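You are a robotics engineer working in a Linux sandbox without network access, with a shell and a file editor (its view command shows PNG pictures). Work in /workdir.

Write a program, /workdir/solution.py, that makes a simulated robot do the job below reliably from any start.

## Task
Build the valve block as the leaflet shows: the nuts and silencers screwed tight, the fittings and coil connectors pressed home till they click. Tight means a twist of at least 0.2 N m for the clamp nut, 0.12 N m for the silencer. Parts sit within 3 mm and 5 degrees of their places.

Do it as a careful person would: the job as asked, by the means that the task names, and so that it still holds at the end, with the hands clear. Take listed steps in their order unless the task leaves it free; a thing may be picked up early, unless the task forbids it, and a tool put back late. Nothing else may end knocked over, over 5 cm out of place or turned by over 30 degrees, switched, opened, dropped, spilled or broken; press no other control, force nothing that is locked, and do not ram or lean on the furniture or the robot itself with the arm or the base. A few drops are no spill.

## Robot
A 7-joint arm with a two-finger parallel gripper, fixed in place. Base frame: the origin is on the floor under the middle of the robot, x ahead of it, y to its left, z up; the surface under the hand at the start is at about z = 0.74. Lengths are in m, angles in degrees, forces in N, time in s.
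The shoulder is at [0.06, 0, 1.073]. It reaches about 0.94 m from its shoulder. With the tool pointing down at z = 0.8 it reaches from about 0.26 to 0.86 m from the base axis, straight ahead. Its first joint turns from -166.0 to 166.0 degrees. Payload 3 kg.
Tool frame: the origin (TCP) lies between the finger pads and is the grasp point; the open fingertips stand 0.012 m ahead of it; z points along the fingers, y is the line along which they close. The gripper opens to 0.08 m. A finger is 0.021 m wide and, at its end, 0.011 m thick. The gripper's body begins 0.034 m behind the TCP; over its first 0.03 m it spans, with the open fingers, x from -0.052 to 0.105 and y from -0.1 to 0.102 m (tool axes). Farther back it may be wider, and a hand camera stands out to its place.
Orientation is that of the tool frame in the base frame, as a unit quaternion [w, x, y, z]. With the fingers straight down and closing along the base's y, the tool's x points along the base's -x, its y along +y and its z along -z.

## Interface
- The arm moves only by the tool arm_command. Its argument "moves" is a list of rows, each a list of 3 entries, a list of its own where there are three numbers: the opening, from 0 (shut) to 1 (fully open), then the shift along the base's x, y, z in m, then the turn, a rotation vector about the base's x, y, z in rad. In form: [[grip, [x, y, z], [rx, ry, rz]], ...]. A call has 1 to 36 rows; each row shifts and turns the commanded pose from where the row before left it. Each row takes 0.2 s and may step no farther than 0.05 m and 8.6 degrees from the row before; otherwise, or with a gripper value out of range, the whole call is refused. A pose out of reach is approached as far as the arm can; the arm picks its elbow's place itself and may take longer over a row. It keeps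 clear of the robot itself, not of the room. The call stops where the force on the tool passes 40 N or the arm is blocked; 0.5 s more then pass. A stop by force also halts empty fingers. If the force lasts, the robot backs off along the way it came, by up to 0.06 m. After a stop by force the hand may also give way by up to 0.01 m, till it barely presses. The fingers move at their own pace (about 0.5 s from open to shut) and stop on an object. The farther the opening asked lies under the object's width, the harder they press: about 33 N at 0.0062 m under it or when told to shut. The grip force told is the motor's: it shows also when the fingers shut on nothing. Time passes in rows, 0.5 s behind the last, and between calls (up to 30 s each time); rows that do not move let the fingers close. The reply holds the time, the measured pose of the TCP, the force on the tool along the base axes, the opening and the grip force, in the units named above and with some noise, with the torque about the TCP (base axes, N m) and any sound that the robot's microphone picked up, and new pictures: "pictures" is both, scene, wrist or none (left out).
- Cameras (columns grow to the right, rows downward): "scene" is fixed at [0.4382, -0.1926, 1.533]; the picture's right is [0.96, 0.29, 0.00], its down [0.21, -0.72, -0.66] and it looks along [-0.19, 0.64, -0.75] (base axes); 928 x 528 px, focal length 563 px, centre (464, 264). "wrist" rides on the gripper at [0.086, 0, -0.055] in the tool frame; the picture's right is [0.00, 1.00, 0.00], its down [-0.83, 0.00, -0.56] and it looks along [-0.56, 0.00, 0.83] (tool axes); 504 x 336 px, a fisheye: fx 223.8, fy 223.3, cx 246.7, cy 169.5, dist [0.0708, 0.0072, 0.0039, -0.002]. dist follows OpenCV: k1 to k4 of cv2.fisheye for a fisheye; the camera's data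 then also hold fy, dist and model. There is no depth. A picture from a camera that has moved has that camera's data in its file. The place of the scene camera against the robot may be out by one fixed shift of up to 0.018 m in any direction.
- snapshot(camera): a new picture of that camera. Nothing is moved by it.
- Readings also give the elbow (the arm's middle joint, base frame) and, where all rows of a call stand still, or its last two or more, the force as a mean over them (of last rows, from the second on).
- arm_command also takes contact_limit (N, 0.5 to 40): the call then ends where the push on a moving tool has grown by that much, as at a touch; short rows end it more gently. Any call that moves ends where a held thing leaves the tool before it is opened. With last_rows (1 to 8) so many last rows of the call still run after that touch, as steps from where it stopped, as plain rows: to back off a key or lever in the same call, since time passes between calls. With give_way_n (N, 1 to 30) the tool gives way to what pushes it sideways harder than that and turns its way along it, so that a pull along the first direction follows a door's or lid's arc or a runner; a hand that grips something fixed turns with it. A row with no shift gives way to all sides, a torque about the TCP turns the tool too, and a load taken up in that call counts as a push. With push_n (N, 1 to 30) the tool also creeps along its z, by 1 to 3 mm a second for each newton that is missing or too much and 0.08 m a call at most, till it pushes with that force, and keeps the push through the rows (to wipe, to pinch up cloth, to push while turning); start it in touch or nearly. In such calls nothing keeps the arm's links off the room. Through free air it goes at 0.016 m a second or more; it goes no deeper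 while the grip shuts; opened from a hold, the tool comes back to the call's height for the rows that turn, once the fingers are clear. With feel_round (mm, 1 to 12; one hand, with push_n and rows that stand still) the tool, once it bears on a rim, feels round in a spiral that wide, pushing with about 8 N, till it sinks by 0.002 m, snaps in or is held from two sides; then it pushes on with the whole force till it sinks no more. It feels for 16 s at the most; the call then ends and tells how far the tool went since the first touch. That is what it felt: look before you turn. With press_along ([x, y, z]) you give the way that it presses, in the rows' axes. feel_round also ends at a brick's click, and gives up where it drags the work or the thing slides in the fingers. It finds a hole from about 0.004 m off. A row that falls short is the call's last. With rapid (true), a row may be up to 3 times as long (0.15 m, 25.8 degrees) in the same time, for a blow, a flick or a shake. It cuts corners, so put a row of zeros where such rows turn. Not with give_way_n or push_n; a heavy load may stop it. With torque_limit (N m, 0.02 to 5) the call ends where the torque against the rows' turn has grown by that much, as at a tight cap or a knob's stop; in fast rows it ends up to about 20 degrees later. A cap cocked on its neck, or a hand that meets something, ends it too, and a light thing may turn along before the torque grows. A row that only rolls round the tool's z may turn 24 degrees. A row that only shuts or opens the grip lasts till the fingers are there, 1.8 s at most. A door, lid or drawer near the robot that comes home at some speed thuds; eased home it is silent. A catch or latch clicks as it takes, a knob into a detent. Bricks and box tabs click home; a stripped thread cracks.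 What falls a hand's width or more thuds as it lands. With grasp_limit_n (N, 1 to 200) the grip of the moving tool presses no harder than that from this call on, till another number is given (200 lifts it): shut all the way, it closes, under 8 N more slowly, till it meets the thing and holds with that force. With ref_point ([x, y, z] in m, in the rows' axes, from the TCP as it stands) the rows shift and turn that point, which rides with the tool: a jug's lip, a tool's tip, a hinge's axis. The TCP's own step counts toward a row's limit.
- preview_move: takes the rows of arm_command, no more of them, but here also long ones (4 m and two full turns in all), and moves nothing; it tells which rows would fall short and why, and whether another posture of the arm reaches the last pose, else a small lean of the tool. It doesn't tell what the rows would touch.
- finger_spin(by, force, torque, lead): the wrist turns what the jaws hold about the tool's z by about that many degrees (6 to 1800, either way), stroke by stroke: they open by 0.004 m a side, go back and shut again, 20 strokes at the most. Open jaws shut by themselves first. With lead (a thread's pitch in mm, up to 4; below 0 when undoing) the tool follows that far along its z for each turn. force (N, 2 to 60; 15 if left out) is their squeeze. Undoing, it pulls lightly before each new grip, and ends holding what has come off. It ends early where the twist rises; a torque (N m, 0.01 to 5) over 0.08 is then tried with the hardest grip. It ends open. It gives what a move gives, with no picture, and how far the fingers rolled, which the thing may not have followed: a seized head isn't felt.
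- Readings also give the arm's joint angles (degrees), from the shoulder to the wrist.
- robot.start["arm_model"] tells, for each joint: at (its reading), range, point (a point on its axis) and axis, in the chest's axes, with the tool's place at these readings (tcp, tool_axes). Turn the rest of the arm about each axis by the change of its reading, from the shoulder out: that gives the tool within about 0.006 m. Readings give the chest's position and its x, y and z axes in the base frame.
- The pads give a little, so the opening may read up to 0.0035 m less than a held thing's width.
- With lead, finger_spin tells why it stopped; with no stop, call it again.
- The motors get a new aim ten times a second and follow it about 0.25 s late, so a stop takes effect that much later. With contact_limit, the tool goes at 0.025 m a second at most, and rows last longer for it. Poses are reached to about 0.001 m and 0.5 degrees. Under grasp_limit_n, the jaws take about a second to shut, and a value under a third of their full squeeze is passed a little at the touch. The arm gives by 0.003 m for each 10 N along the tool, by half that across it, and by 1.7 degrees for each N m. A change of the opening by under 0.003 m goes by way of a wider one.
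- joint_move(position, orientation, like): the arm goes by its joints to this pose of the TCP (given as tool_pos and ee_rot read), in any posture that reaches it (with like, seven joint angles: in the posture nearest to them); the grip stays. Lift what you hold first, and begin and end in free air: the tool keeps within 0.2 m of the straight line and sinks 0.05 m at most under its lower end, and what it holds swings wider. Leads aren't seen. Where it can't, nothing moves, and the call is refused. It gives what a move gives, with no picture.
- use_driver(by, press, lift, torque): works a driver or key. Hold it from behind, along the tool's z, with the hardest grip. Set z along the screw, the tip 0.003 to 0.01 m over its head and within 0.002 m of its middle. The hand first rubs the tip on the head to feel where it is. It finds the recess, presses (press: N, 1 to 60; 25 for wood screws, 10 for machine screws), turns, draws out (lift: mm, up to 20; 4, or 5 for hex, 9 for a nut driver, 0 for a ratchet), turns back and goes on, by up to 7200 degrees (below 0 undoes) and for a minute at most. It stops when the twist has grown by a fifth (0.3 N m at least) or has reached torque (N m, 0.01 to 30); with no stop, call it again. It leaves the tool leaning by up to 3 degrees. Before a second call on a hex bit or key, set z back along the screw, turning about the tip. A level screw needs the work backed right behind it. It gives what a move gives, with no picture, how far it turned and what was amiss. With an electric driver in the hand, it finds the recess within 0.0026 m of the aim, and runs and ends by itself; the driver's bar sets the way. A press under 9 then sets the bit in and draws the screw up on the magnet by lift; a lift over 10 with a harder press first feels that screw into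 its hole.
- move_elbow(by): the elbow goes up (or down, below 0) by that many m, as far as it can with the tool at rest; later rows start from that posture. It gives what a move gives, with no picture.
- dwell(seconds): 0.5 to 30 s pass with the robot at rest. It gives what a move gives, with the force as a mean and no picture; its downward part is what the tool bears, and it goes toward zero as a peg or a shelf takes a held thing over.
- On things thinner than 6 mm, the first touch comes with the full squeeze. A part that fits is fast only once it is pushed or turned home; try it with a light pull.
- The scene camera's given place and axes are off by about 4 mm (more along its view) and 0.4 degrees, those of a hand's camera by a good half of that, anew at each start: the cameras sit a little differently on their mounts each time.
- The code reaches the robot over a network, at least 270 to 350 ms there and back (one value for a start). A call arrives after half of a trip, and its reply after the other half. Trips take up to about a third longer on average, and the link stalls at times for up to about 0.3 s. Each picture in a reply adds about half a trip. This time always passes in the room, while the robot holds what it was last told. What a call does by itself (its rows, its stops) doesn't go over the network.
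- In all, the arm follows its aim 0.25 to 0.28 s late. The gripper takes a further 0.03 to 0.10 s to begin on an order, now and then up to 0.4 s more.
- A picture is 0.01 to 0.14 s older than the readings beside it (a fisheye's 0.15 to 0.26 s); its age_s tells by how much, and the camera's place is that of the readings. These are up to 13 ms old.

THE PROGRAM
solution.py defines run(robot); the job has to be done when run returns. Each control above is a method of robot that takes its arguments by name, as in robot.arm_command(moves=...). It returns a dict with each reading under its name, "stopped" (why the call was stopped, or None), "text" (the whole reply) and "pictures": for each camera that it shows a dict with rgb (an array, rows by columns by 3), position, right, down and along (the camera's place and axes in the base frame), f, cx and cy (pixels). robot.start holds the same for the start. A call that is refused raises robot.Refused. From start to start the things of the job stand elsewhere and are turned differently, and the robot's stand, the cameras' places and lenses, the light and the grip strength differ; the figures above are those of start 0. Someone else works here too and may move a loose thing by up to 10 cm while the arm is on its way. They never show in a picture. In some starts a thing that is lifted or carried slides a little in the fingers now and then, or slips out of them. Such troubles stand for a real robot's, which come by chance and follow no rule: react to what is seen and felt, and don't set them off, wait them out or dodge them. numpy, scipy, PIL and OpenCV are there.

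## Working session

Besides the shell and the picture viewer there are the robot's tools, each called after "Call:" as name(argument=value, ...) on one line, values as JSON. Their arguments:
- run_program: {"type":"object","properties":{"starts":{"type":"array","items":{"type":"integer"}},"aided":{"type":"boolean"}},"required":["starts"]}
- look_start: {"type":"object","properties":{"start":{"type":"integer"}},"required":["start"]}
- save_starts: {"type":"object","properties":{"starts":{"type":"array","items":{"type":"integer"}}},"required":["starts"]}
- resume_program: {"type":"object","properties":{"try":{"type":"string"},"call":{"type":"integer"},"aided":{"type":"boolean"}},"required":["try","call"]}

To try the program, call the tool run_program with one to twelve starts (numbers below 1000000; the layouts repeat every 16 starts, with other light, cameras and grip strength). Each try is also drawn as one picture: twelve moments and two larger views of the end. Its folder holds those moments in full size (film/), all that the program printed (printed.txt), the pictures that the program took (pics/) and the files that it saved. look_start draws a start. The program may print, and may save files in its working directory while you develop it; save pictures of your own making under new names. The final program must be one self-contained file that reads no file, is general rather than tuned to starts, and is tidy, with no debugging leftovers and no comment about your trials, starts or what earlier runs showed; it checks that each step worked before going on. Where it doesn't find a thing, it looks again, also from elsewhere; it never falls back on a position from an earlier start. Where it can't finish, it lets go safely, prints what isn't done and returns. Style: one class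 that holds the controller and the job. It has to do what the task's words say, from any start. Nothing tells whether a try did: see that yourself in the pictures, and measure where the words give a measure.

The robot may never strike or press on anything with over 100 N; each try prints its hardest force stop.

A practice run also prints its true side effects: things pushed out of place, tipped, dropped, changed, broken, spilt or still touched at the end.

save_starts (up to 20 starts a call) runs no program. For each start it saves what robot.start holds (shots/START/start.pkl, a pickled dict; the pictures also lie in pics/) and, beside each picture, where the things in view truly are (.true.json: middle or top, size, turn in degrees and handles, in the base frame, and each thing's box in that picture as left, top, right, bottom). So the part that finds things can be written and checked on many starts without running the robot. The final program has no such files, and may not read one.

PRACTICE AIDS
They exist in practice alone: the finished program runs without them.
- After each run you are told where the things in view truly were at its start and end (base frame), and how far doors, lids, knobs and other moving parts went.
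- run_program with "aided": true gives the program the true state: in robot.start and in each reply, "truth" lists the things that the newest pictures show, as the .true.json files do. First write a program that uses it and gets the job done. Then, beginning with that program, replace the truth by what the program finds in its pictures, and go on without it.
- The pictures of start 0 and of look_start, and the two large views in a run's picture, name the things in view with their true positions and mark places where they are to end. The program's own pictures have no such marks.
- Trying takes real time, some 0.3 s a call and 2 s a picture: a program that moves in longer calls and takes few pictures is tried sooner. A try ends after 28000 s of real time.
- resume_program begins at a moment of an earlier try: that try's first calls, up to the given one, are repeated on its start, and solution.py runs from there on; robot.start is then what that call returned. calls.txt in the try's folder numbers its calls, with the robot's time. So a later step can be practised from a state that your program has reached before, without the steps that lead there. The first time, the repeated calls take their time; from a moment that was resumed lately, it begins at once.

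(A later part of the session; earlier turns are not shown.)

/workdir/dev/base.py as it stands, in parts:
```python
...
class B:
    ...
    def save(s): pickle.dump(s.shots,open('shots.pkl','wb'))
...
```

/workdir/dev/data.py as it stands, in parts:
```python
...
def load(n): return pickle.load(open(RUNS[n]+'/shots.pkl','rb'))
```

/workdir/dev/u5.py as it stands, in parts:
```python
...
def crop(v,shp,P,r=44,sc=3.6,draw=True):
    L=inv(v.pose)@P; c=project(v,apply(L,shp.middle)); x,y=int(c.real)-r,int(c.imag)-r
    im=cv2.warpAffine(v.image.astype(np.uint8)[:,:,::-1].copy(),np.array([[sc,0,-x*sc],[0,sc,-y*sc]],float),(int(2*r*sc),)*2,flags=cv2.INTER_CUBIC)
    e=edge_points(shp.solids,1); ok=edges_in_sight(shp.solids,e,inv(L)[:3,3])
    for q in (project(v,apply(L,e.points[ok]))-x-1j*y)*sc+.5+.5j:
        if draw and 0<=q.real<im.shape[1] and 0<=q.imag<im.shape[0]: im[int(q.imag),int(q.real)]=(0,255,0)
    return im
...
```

View /tmp/s502.png

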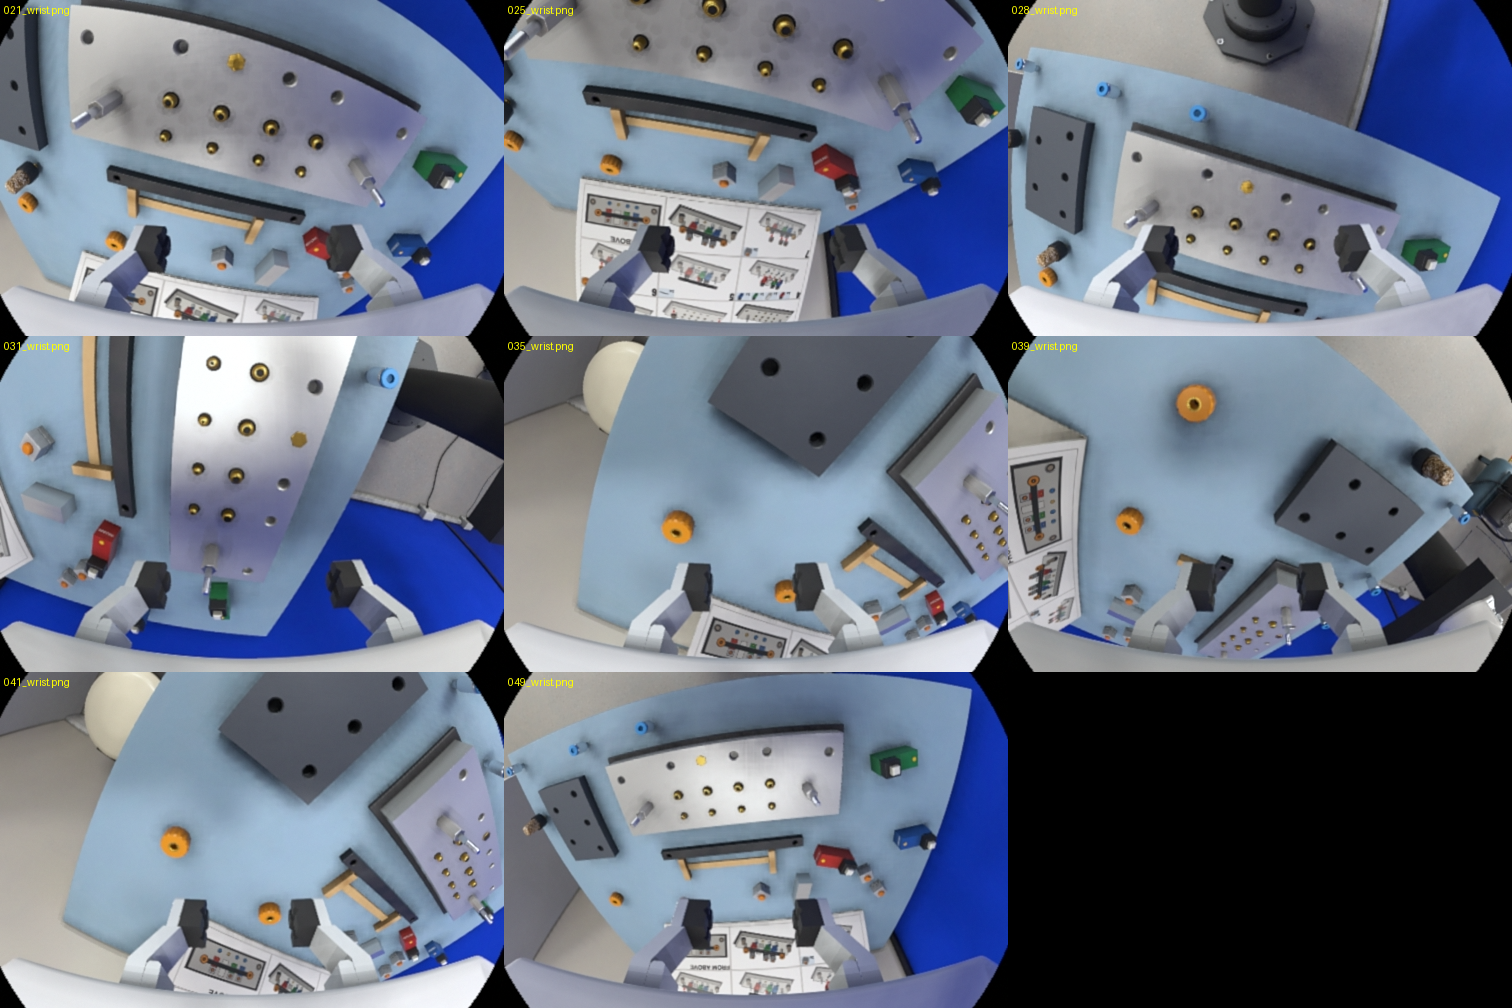

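```bash
cd /workdir; python - <<'E'
from PIL import Image, ImageDraw
import glob, json
def sheet(files, out, cols=3, w=504,h=336):
    rows=(len(files)+cols-1)//cols
    S=Image.new('RGB',(cols*w,rows*h))
    for i,f in enumerate(files):
        im=Image.open(f).convert('RGB').resize((w,h)); ImageDraw.Draw(im).text((4,4),f.split('/')[-1],fill=(255,255,0))
        S.paste(im,((i%cols)*w,(i//cols)*h))
    S.save(out)
sheet(sorted(glob.glob('runs/042_start502/film/*.png'))[:4],'/tmp/f502.png',2,928,528)
d='runs/042_start503/pics/'
fs=sorted(glob.glob(d+'*wrist.png'))
calls=[l.split() for l in open('runs/042_start503/calls.txt') if 'snapshot' in l]
fs=fs[1:]; calls=calls[1:]
sel=[]
for f,c in zip(fs,calls):
    if 240<float(c[1])<640:
        j=json.load(open(f[:-3]+'json')); print(f[-13:], c[0], c[1], j.get('position'), j.get('along'))
        sel.append(f)
sheet(sel[:12],'/tmp/s503a.png',4,440,293)
sheet(sel[12:28],'/tmp/s503b.png',4,440,293)
E
```

```text
138_wrist.png 114 247.7 [0.3963, 0.1806, 0.8948] [-0.4322, 0.3633, -0.8253]
141_wrist.png 117 253.4 [0.2849, 0.1641, 0.9069] [0.2824, 0.4883, -0.8258]
143_wrist.png 119 257.8 [0.3932, 0.1832, 0.9066] [-0.431, 0.3655, -0.8251]
147_wrist.png 122 263.4 [0.3972, 0.1805, 0.8439] [-0.4306, 0.3657, -0.8251]
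156_wrist.png 130 277.0 [0.6097, 0.2977, 0.8229] [-0.1828, 0.6745, -0.7152]
165_wrist.png 138 292.3 [0.5965, 0.3482, 0.9298] [-0.0171, 0.0725, -0.9973]
168_wrist.png 141 298.1 [0.4981, 0.3929, 0.9062] [0.5655, -0.0005, -0.8247]
170_wrist.png 143 302.3 [0.5688, 0.3083, 0.9067] [0.0986, 0.556, -0.8253]
174_wrist.png 146 308.7 [0.616, 0.3245, 0.8586] [-0.1687, 0.3722, -0.9127]
181_wrist.png 153 319.6 [0.6081, 0.3065, 0.8398] [-0.1494, 0.5399, -0.8284]
190_wrist.png 161 334.3 [0.5964, 0.3485, 0.9305] [-0.0175, 0.0688, -0.9974]
193_wrist.png 164 340.1 [0.4987, 0.3931, 0.9072] [0.5608, 0.0034, -0.828]
196_wrist.png 166 344.5 [0.569, 0.3086, 0.9066] [0.0971, 0.5565, -0.8251]
199_wrist.png 169 351.2 [0.5963, 0.3477, 0.8809] [-0.0203, 0.0701, -0.9973]
210_wrist.png 179 369.4 [0.6019, 0.2703, 0.7899] [-0.9349, -0.2267, -0.2729]
219_wrist.png 187 385.2 [0.4786, 0.1633, 0.8939] [0.1534, 0.5447, -0.8244]
222_wrist.png 190 391.1 [0.4169, 0.246, 0.926] [0.5619, -0.0031, -0.8272]
224_wrist.png 192 395.6 [0.4881, 0.1617, 0.9263] [0.0943, 0.5542, -0.827]
227_wrist.png 195 403.8 [0.568, 0.2612, 0.8794] [-0.3705, -0.0696, -0.9262]
235_wrist.png 202 414.7 [0.3976, 0.2532, 0.8994] [-0.4948, 0.4948, -0.7144]
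237_wrist.png 204 418.0 [0.3973, 0.2553, 0.8504] [-0.4856, 0.478, -0.7318]
248_wrist.png 214 433.5 [0.3951, 0.2645, 0.8771] [-0.4248, 0.3734, -0.8246]
294_wrist.png 257 519.4 [0.511, 0.2604, 0.8942] [0.0416, 0.566, -0.8234]
297_wrist.png 260 524.2 [0.5107, 0.2615, 0.8501] [0.0397, 0.5643, -0.8246]
305_wrist.png 267 534.6 [0.2705, 0.3424, 0.9158] [-0.2807, 0.4876, -0.8267]
307_wrist.png 269 537.9 [0.2715, 0.3425, 0.8666] [-0.2801, 0.4876, -0.8269]
314_wrist.png 276 550.4 [0.2709, 0.3414, 0.8663] [-0.2778, 0.4823, -0.8308]
319_wrist.png 280 559.2 [0.5614, 0.5169, 0.8945] [-0.5602, -0.0126, -0.8283]
322_wrist.png 283 565.9 [0.478, 0.4292, 0.8516] [-0.0136, 0.5625, -0.8267]
329_wrist.png 290 576.6 [0.2461, 0.3671, 0.9154] [-0.2854, 0.4871, -0.8254]
331_wrist.png 292 580.2 [0.2461, 0.3671, 0.865] [-0.2784, 0.4889, -0.8267]
339_wrist.png 299 592.3 [0.2455, 0.3668, 0.8666] [-0.2803, 0.4876, -0.8268]
343_wrist.png 303 599.5 [0.4052, 0.0834, 0.8907] [0.2808, 0.5279, -0.8016]
346_wrist.png 306 606.0 [0.3698, 0.1886, 0.9171] [0.5295, -0.1897, -0.8268]
348_wrist.png 308 610.3 [0.4076, 0.0854, 0.9173] [0.2778, 0.4887, -0.827]
354_wrist.png 314 619.9 [0.2076, 0.3543, 1.0094] [0.393, 0.4024, -0.8268]
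357_wrist.png 316 622.4 [0.1001, 0.4538, 1.0099] [0.3239, 0.4601, -0.8267]
359_wrist.png 318 625.2 [0.2006, 0.5612, 1.0096] [0.2096, 0.5221, -0.8267]
361_wrist.png 320 629.0 [0.4514, 0.343, 1.0105] [0.5239, 0.1978, -0.8285]
363_wrist.png 322 632.6 [0.3322, 0.2323, 1.0096] [0.2738, 0.4939, -0.8253]
```

View /tmp/f502.png

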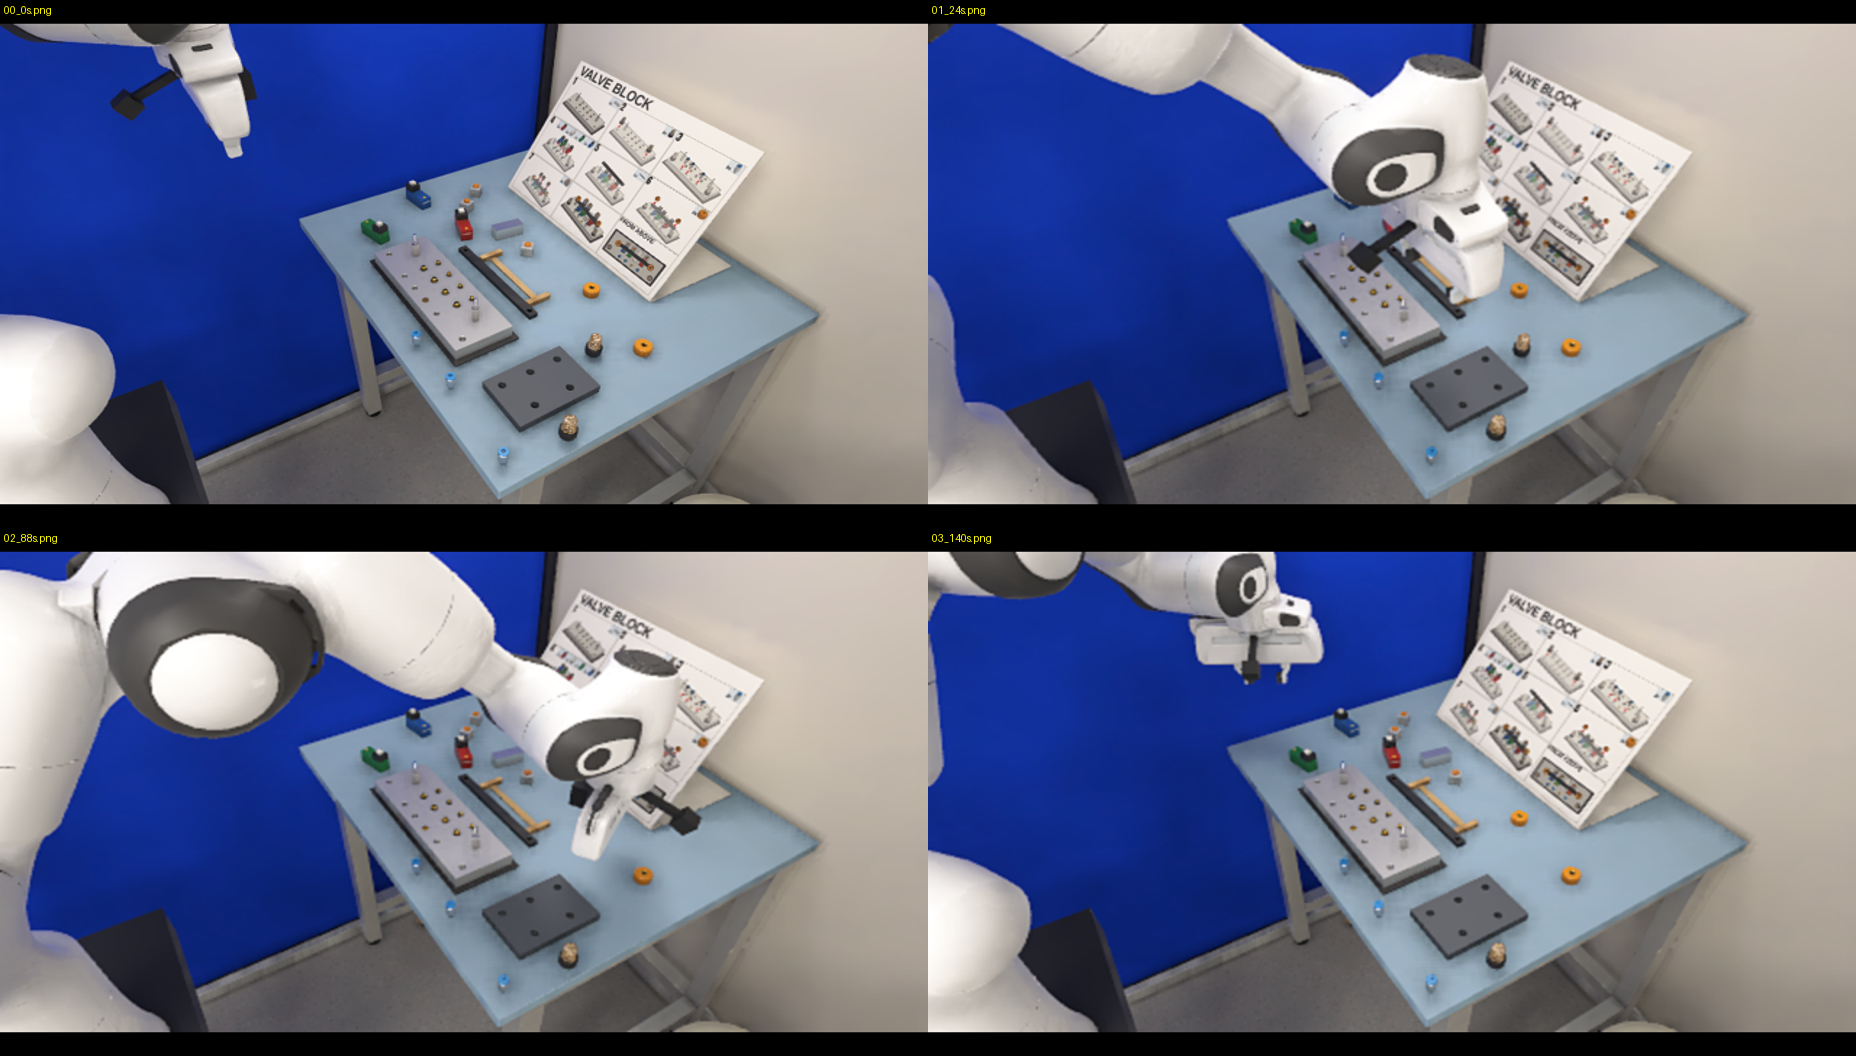

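View /tmp/s503a.png

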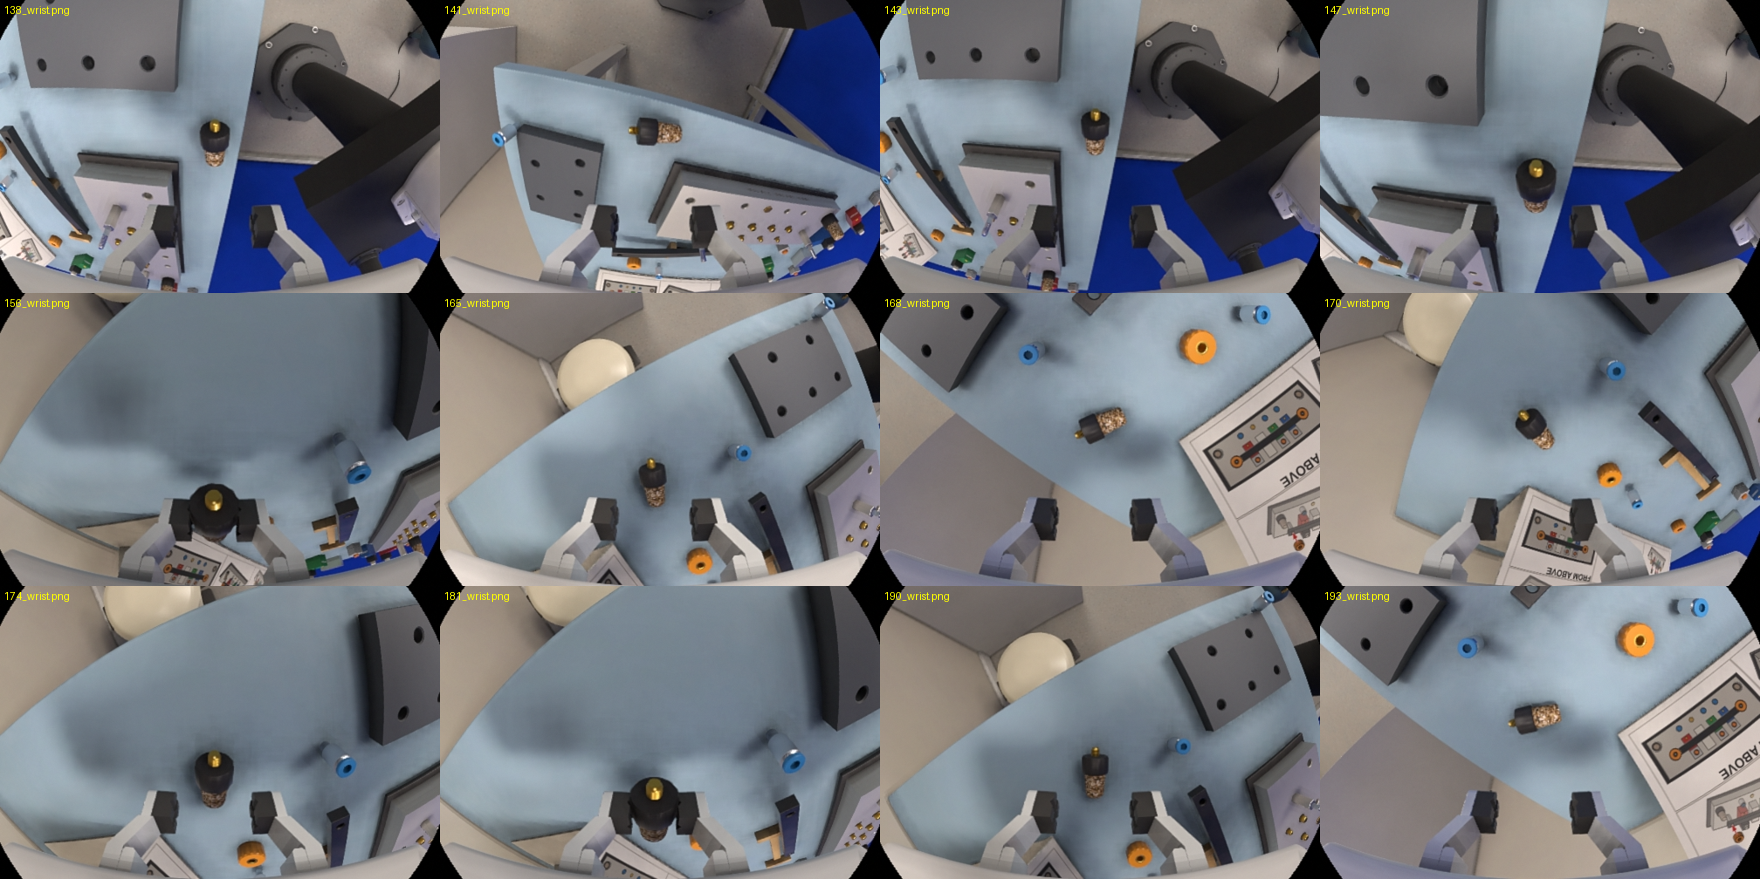

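View /tmp/s503b.png

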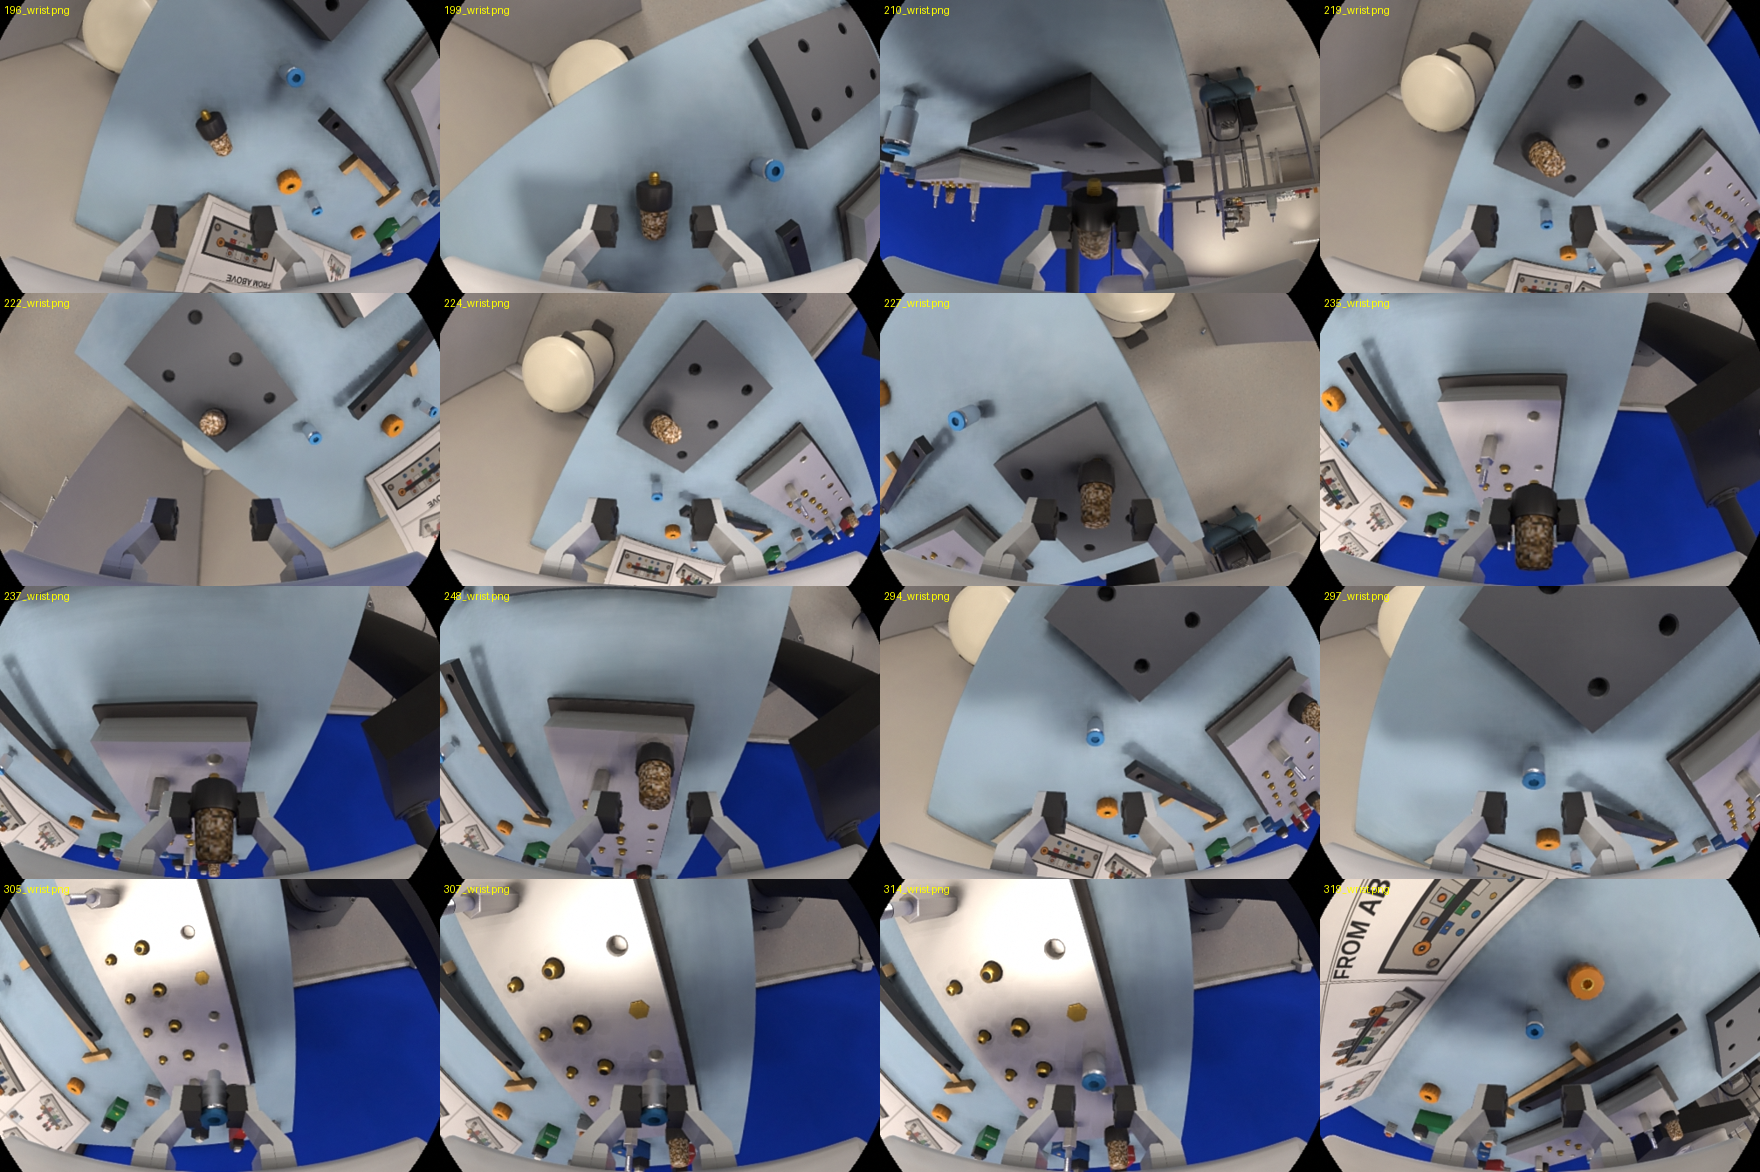

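```bash
cd /workdir; python - <<'E'
from PIL import Image, ImageDraw
d='runs/042_start503/'
items=[('pics/000_scene.png',(480,380,700,528)),('pics/141_wrist.png',(30,100,200,214)),('pics/165_wrist.png',(334,0,504,114)),('pics/210_wrist.png',(240,120,410,234)),('pics/219_wrist.png',(200,0,440,160)),('pics/222_wrist.png',(60,0,320,174))]
S=Image.new('RGB',(1800,800))
for i,(f,b) in enumerate(items):
    im=Image.open(d+f).convert('RGB').crop(b).resize((600,400),Image.LANCZOS); ImageDraw.Draw(im).text((4,4),f,fill=(255,255,0)); S.paste(im,((i%3)*600,(i//3)*400))
S.save('/tmp/z503.png')
E
grep -n "def holder_places" -A22 src/g_plan.py; grep -n "def table_places" -A32 src/g_plan.py; grep -n "holder" src/b_models.py; cat dev/tail.py; sed -n 1,40p dev/view.py
```

```text
172:def holder_places(ground, holder, part):
173-    """The like for a part that has no foot to stand on, with its stub in a free hole of the holder."""
174-    shoulder = np.concatenate([body.corners for body in part.shape.solids[1:]])
175-    for hole in HOLDER_HOLES:
176-        frames = holder.pose @ shift(*hole) @ turn(Z, np.arange(0, 360, 30))
177-        ends = set_on(HOLDER_TOP, frames, shoulder)
178-        if room(ground, shift(z=14) @ ends[:1], part.shape.edges.points)[0] > 2:
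179-            for tip in range(-20, 21, 10):
180-                releases = set_on(HOLDER_TOP, frames @ turn(Y, tip) @ shift(z=-3.7), shoulder)
181-                yield from zip(releases, ends, [5 + abs(tip) / 4] * len(ends))
146:def table_places(arm, ground, table, part):
147-    """Open places for each way a part can rest and head, with costs that favour it upright.
148-
149-    Each is a pose at which the part is let go, perhaps tipped a little, and the pose into which it falls.
150-    """
151-    across, along = np.meshgrid(np.linspace(-0.4, 0.4, 21) * table.width, np.arange(40, 0.7 * table.depth, 25))
152-    grid = shift(across.T, along.T).reshape(3, -1, 4, 4)
153-    spots, to_walls = table.pose @ grid, [(grid[..., 3] @ wall.planes.T).max(-1) for wall in table.walls]
154-    awkward = ((length(spots[..., :2, 3] - arm.pivots[0, :2]) - 520) / 120) ** 2
155-    awkward += ((240 - np.min(to_walls, 0)).clip(0) / 45) ** 2
156-    corners, outline = part.shape.corners, part.shape.edges.points[::len(part.shape.edges.points) // 40]
157-    rests = part.shape.rests[0 if part.kind.steady else 1:1 if part.kind.topples else None]
158-    for rest, yaw in product(rests, range(0, 360, 30)):
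159-        ends = spots @ turn(Z, yaw) @ rest
160-        space = ground.space[cells(ground, ends, outline)[0]].min(-1)
161-        crowding = np.where(space > 10, 250 / (space + 1), np.inf) + awkward
162-        best = range(3), crowding.argmin(1)
163-        width, depth, height = np.ptp(apply(rest, corners), axis=0)
164-        tips = [(X, 0)] + [(axis, tip) for axis, base in ((X, depth), (Y, width)) for tip in (-30, -20, 20, 30)
165-                           if base < 60 and abs(tip) < 0.8 * np.degrees(np.arctan2(base, height))]
166-        tips += [(X, tip) for tip in (-66, 66) if part.kind.topples]
167-        for axis, tip in tips:
168-            releases = set_on(3 * (abs(tip) > 45), spots[best] @ turn(Z, yaw) @ turn(axis, tip) @ rest, corners)
169-            yield from zip(releases, ends[best], crowding[best] + 25 * (1 - rest[2, 2]) + abs(tip) / 4)
170-
171-
172-def holder_places(ground, holder, part):
173-    """The like for a part that has no foot to stand on, with its stub in a free hole of the holder."""
174-    shoulder = np.concatenate([body.corners for body in part.shape.solids[1:]])
175-    for hole in HOLDER_HOLES:
176-        frames = holder.pose @ shift(*hole) @ turn(Z, np.arange(0, 360, 30))
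177-        ends = set_on(HOLDER_TOP, frames, shoulder)
178-        if room(ground, shift(z=14) @ ends[:1], part.shape.edges.points)[0] > 2:
129:    holder = [box('dark', 92, 136, 0, HOLDER_TOP)]
130:    holder += [rod('black', 5.3, HOLDER_TOP, HOLDER_TOP + 0.05, *hole) for hole in HOLDER_HOLES]
139:        'holder': make_shape(holder, 'dark', step=4, doubt=0.6),


# ---- development logging (not part of the final program) ----
import pickle as _pickle, time as _time, traceback as _traceback, sys as _sys
_Job = ValveBlockJob; _T0 = _time.time()
def _f(v, n=1): return '[' + ' '.join(f'{x:.{n}f}' for x in np.ravel(v)) + ']'
class ValveBlockJob(_Job):
    depth, count = 0, 0
    def say(s, *a):
        if not hasattr(s, 'out'): s.out = open('log.txt', 'a')
        print(' ' * s.depth + ' '.join(map(str, a)), file=s.out, flush=True)
    def rel(s, P):
        M = s.manifold.pose if s.manifold.pose is not None else np.eye(4)
        P = inv(M) @ P
        return _f(P[:3, 3]) + f' lean {np.degrees(np.arccos(np.clip(abs(P[2,2]),0,1))):.0f}{"v" if P[2,2] < 0 else "^"} yaw {np.degrees(np.arctan2(P[1,1], P[0,1])) - 90:.1f}'
    def call(s, control, **a):
        if s.now['t'] > 2300 or _time.time() - _T0 > 75 * 60: raise KeyError('watchdog')
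        try: return super().call(control, **a)
        finally:
            s.count += 1; n = s.now
            m = a.get('moves'); mv = f'{len(m)}x {_f(np.sum([r[1] for r in m], 0) * 1000)} r{np.degrees(length(np.sum([r[2] for r in m], 0))):.0f} g{m[0][0] * 80:.0f}' if m else ''
            lim = ' '.join(f'{k[:5]}={v}' for k, v in a.items() if k not in ('moves', 'position', 'orientation', 'like', 'press_along'))
            extra = ' | '.join(l[:150] for l in n['text'].split('\n') if not l.startswith(('t:', 'tool_pos', 'force', 'torque', 'width', 'grasp_f', 'chest', 'elbow', 'pictures', 'joints allow', 'stops so', 'joint angles', 'ee_rot', 'stopped')))
            s.say(f'#{s.count} {n["t"]:.0f}s {control[:5]} {mv} {lim} -> {s.rel(s.tool)} F{_f(n["force"])} Tz{n["torque"][2]:.2f} w{n["width"] * 1000:.1f} g{n["grasp_force"]:.0f}', 'STOP ' + str(n['stopped'])[:45] if n['stopped'] else '', extra.replace("the force on the tool changed by as much as was asked; the commanded pose now lies on the row's line, as far along as the tool got", 'TOUCH'))
    def state(s):
        return dict(count=s.count, mount=s.mount, tool=s.tool, aim=s.aim, width=s.now['width'], q=s.now['joint angles'], step=s.step,
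                    table=s.table and vars(s.table), held=s.held and [t is s.held for t in s.things].index(True), grasp=s.grasp,
                    things=[(t.name, t.pose, t.seat and [k is t.seat for k in s.seats].index(True)) for t in s.things], done=[k.done for k in s.seats])
    def look(s):
        s.count += 1; view = super().look(); view.count = s.count
        with open('looks.pkl', 'ab') as f: _pickle.dump(s.state(), f)
        s.say(f'#{s.count} look'); return view
    def come_over_table(s):
        s.count += 1
        _pickle.dump({k: v for k, v in s.robot.start.items() if k != 'pictures'}, open('start.pkl', 'wb'))
        return super().come_over_table()
def _describe(s, x):
    if isinstance(x, Record) and hasattr(x, 'shape'): return x.name + (' ' + s.rel(x.pose) if x.pose is not None else '')
    if isinstance(x, Record) and hasattr(x, 'cost'):
        return f'plan {x.part.name} cost {x.cost:.1f} seats {x.seats}' + (f' w{x.width:.0f}/{x.opening:.0f} at {s.rel(x.start @ x.approach)}' if x.cost < np.inf else '')
    if isinstance(x, Record) and hasattr(x, 'place'): return f'seat {x.name} {x.place[0, 3]:.0f}'
    if isinstance(x, tuple) and len(x) == 3: return f'release {s.rel(x[0])} spare {x[1]} end {s.rel(x[2])}'
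    if isinstance(x, (bool, np.bool_, float, str)): return f'{x:.3f}' if isinstance(x, float) else str(x)
    return ''
def _wrap(name):
    def method(s, *a, **k):
        s.say(f'>{name}', *(_describe(s, x) for x in a)); s.depth += 1; t0 = _time.process_time(); r = None
        try:
            r = getattr(_Job, name)(s, *a, **k); return r
        except RuntimeError as e:
            if not hasattr(e, 'told'): e.told = True; s.say('MISHAP', e)
            raise
        finally:
            s.depth -= 1
            if name == 'survey':
                for t in s.things: s.say('   ', _describe(s, t), '' if t.pose is None else _f(apply(t.pose, t.shape.middle) + 740 * Z, 0))
            if name in ('refit_held', 'pick') and s.held: s.say('  grasp', _f(inv(s.grasp)[:3, 3]), _f(inv(s.grasp)[:3, 2], 3))
            if name in _TOLD or r is not None: s.say(f'<{name}', _describe(s, r), *(_describe(s, x) for x in a[:1] if name in _TOLD), f'cpu {_time.process_time() - t0:.1f}')
    setattr(ValveBlockJob, name, method)
_TOLD = ('inspect', 'refit', 'survey', 'get_bearings', 'move')
for _n in 'get_bearings survey inspect refit refit_manifold refit_held plan choose pick park holds_fast press_home insert check_seated screw unscrew leave_in vacate move let_go topple drag check_block choose_place corner_views'.split():
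    if hasattr(_Job, _n): _wrap(_n)
_settle = settle
def settle(shape, poses, views, *a, **k):
    m = _settle(shape, poses, views, *a, **k)
    who = _sys._getframe(1)
    while who.f_code.co_name.startswith('<'): who = who.f_back
    if who.f_code.co_name != 'identify': _job.say(f'  settle q{m.quality:.2f} seen{m.seen:.2f} moved {_f(m.pose[:3, 3] - poses[0][:3, 3])} {_f(spin(poses[0], m.pose))}')
    return m
_identify = identify
def identify(shape, near, views, chance):
    m = _identify(shape, near, views, chance); _job.say(f'  identify q{m.quality:.2f} seen{m.seen:.2f}', _job.rel(m.pose)); return m
def run(robot):
    global _job
    _job = ValveBlockJob(robot)
    try: _job.finish()
    except Exception: _job.say(_traceback.format_exc()); print(_traceback.format_exc()[-600:])
    print('twists', [round(k.twist, 2) for k in _job.seats if k.twist], f'real {_time.time() - _T0:.0f}')
    print(f't {_job.now["t"]:.0f} calls {_job.count} cpu {_time.process_time():.0f}')
import sys,pickle,json; sys.path.insert(0,'/workdir/dev')
from final import *
import final, os
_p='/tmp/shapes.pkl'
if os.path.exists(_p) and os.path.getmtime(_p)>os.path.getmtime('/workdir/src/b_models.py'): SH=pickle.load(open(_p,'rb'))
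else: SH=make_shapes(); pickle.dump(SH,open(_p,'wb'))
final.make_shapes=lambda:SH
def looks(run):
    out={}
    with open(f'/workdir/runs/{run}/looks.pkl','rb') as f:
        while True:
            try: s=pickle.load(f); out[s['count']]=s
            except EOFError: return out
def picture(run,k):
    d=f'/workdir/runs/{run}/pics/'; f=sorted((x for x in os.listdir(d) if x.endswith('wrist.json')),key=lambda x:int(x.split('_')[0]))[k+1]
    p=json.load(open(d+f)); p['rgb']=cv2.imread(d+f[:-4]+'png')[...,::-1]; return p
class Replay(ValveBlockJob):
    def __init__(s,run):
        s.run,s.looks=run,looks(run)
        super().__init__(Record(Refused=KeyError,start=pickle.load(open(f'/workdir/runs/{run}/start.pkl','rb')),snapshot=lambda camera:{'pictures':{'wrist':picture(run,list(s.looks).index(s.n))}}))
    tool=property(lambda s:s.st['tool'] if hasattr(s,'st') else tool_pose(s.now))
    def at(s,n):
        s.n=n; st=s.st=s.looks[n]; s.mount,s.aim,s.step,s.grasp=st['mount'],st['aim'],st['step'],st['grasp']; s.table=Record(**st['table'])
        s.now=dict(s.now,width=st['width'],**{'joint angles':st['q']}); s.opening=s.width=1000*st['width']
        for k,d in zip(s.seats,st['done']): k.done,k.part=d,None
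        for t,(name,P,k) in zip(s.things,st['things']):
            t.pose=P; t.seat=None if k is None else s.seats[k]
            if t.seat: t.seat.part=t
        s.held=None if st['held'] is None else s.things[st['held']]
        return s.look()
    def draw(s,view,things=None,scale=2):
        im=cv2.resize(np.uint8(view.image[...,::-1].clip(0,255)),None,fx=scale,fy=scale,interpolation=cv2.INTER_CUBIC); s.expect([view])
        for t in things or s.things:
            if t.pose is None: continue
            L=inv(view.pose)@t.pose; P=apply(L,t.shape.edges.points); px=project(view,P)
            ok=edges_in_sight(t.shape.solids,t.shape.edges,inv(L)[:3,3])&(length(P)<view.depth.ravel()[pixel_index(view,px)]+2)
            for p in px[ok]: cv2.circle(im,(int((p.real+.5)*scale),int((p.imag+.5)*scale)),0,(255,0,255),-1)
        cv2.putText(im,f'{s.run} #{s.n}',(60,20),0,.6,(0,255,255),2); return im
def sheet(ims,cols,name='/workdir/pics/s.png'):
    ims=list(ims)
```

View /tmp/z503.png

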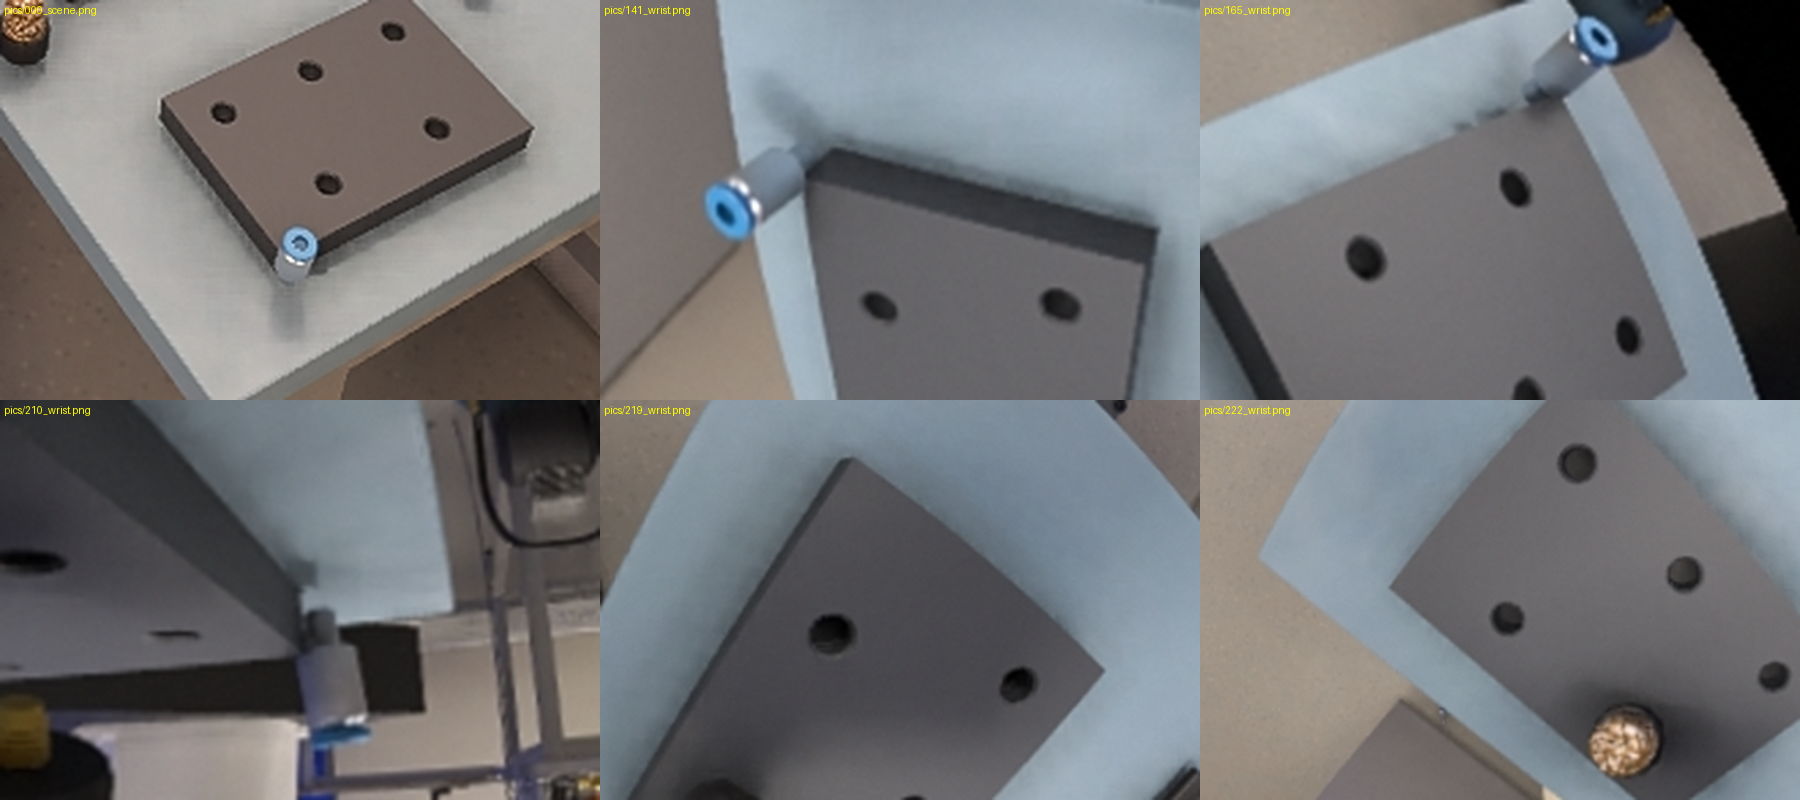

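```bash
cd /workdir; cat > solution.py <<'E'
def run(robot):
    r = robot.start
    print('t', r['t'], r['tool_pos'], r['force'], r.get('heard'), r['stopped'])
    for i in range(5):
        r = robot.snapshot(camera='scene')
        print(r.get('t'), r.get('heard'), [{k: v for k, v in t.items() if k in ('middle', 'top', 'size')} for t in r['truth'] if 'silencer' in str(t)])
E
```

```text
(no output)
```

Call:
resume_program(try="042_start502", call=26, aided=true)

```text
start 502: the program ran to its end; ended at 81 s after 5 calls; force stops 0; side effects: none; picture: runs/043_start502/film.png
truly, at the start (base frame, m): solenoid valve middle [0.702, 0.445, 0.763], turned 7.0 degrees; solenoid valve middle [0.577, 0.382, 0.763], turned -167.0 degrees; blanking block middle [0.79, 0.261, 0.753], turned -98.0 degrees; solenoid valve middle [0.725, 0.31, 0.763], turned -18.0 degrees; clamp bar middle [0.694, 0.154, 0.745], turned -89.0 degrees; clamp nut middle [0.813, 0.047, 0.748], turned 73.0 degrees; clamp nut middle [0.792, -0.097, 0.748], turned 99.0 degrees; silencer middle [0.722, -0.065, 0.763], turned -2.0 degrees; silencer middle [0.597, -0.163, 0.763], turned -82.0 degrees; push-in fitting middle [0.502, -0.153, 0.756], turned 116.0 degrees; push-in fitting middle [0.509, -0.011, 0.756], turned -90.0 degrees; push-in fitting middle [0.508, 0.088, 0.756], turned 78.0 degrees; coil connector middle [0.787, 0.193, 0.753], turned 44.0 degrees; coil connector middle [0.771, 0.372, 0.753], turned 114.0 degrees; coil connector middle [0.816, 0.411, 0.753], turned 42.0 degrees; valve manifold middle [0.59, 0.165, 0.78], turned -90.0 degrees
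truly, at the end (base frame, m): solenoid valve middle [0.702, 0.445, 0.763], turned 7.0 degrees; solenoid valve middle [0.577, 0.382, 0.763], turned -167.0 degrees; blanking block middle [0.79, 0.261, 0.753], turned -98.0 degrees; solenoid valve middle [0.725, 0.31, 0.763], turned -18.0 degrees; clamp bar middle [0.694, 0.154, 0.745], turned -89.0 degrees; clamp nut middle [0.813, 0.047, 0.748], turned 73.0 degrees; clamp nut middle [0.792, -0.097, 0.748], turned 99.0 degrees; silencer middle [0.722, -0.065, 0.763], turned -2.0 degrees; silencer middle [0.597, -0.163, 0.763], turned -82.0 degrees; push-in fitting middle [0.502, -0.153, 0.756], turned 116.0 degrees; push-in fitting middle [0.509, -0.011, 0.756], turned -90.0 degrees; push-in fitting middle [0.508, 0.088, 0.756], turned 78.0 degrees; coil connector middle [0.787, 0.193, 0.753], turned 44.0 degrees; coil connector middle [0.771, 0.372, 0.753], turned 114.0 degrees; coil connector middle [0.816, 0.411, 0.753], turned 42.0 degrees; parts holder middle [0.615, -0.08, 0.748], turned -90.0 degrees
t 78.4 [0.7224, -0.0642, 0.8599] [-0.3, 0.0, 0.0] None None
None None [{'size': [0.025, 0.025, 0.047]}, {'size': [0.025, 0.025, 0.047]}]
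None None [{'size': [0.025, 0.025, 0.047]}, {'size': [0.025, 0.025, 0.047]}]
None None [{'size': [0.025, 0.025, 0.047]}, {'size': [0.025, 0.025, 0.047]}]
None None [{'size': [0.025, 0.025, 0.047]}, {'size': [0.025, 0.025, 0.047]}]
None None [{'size': [0.025, 0.025, 0.047]}, {'size': [0.025, 0.025, 0.047]}]
```

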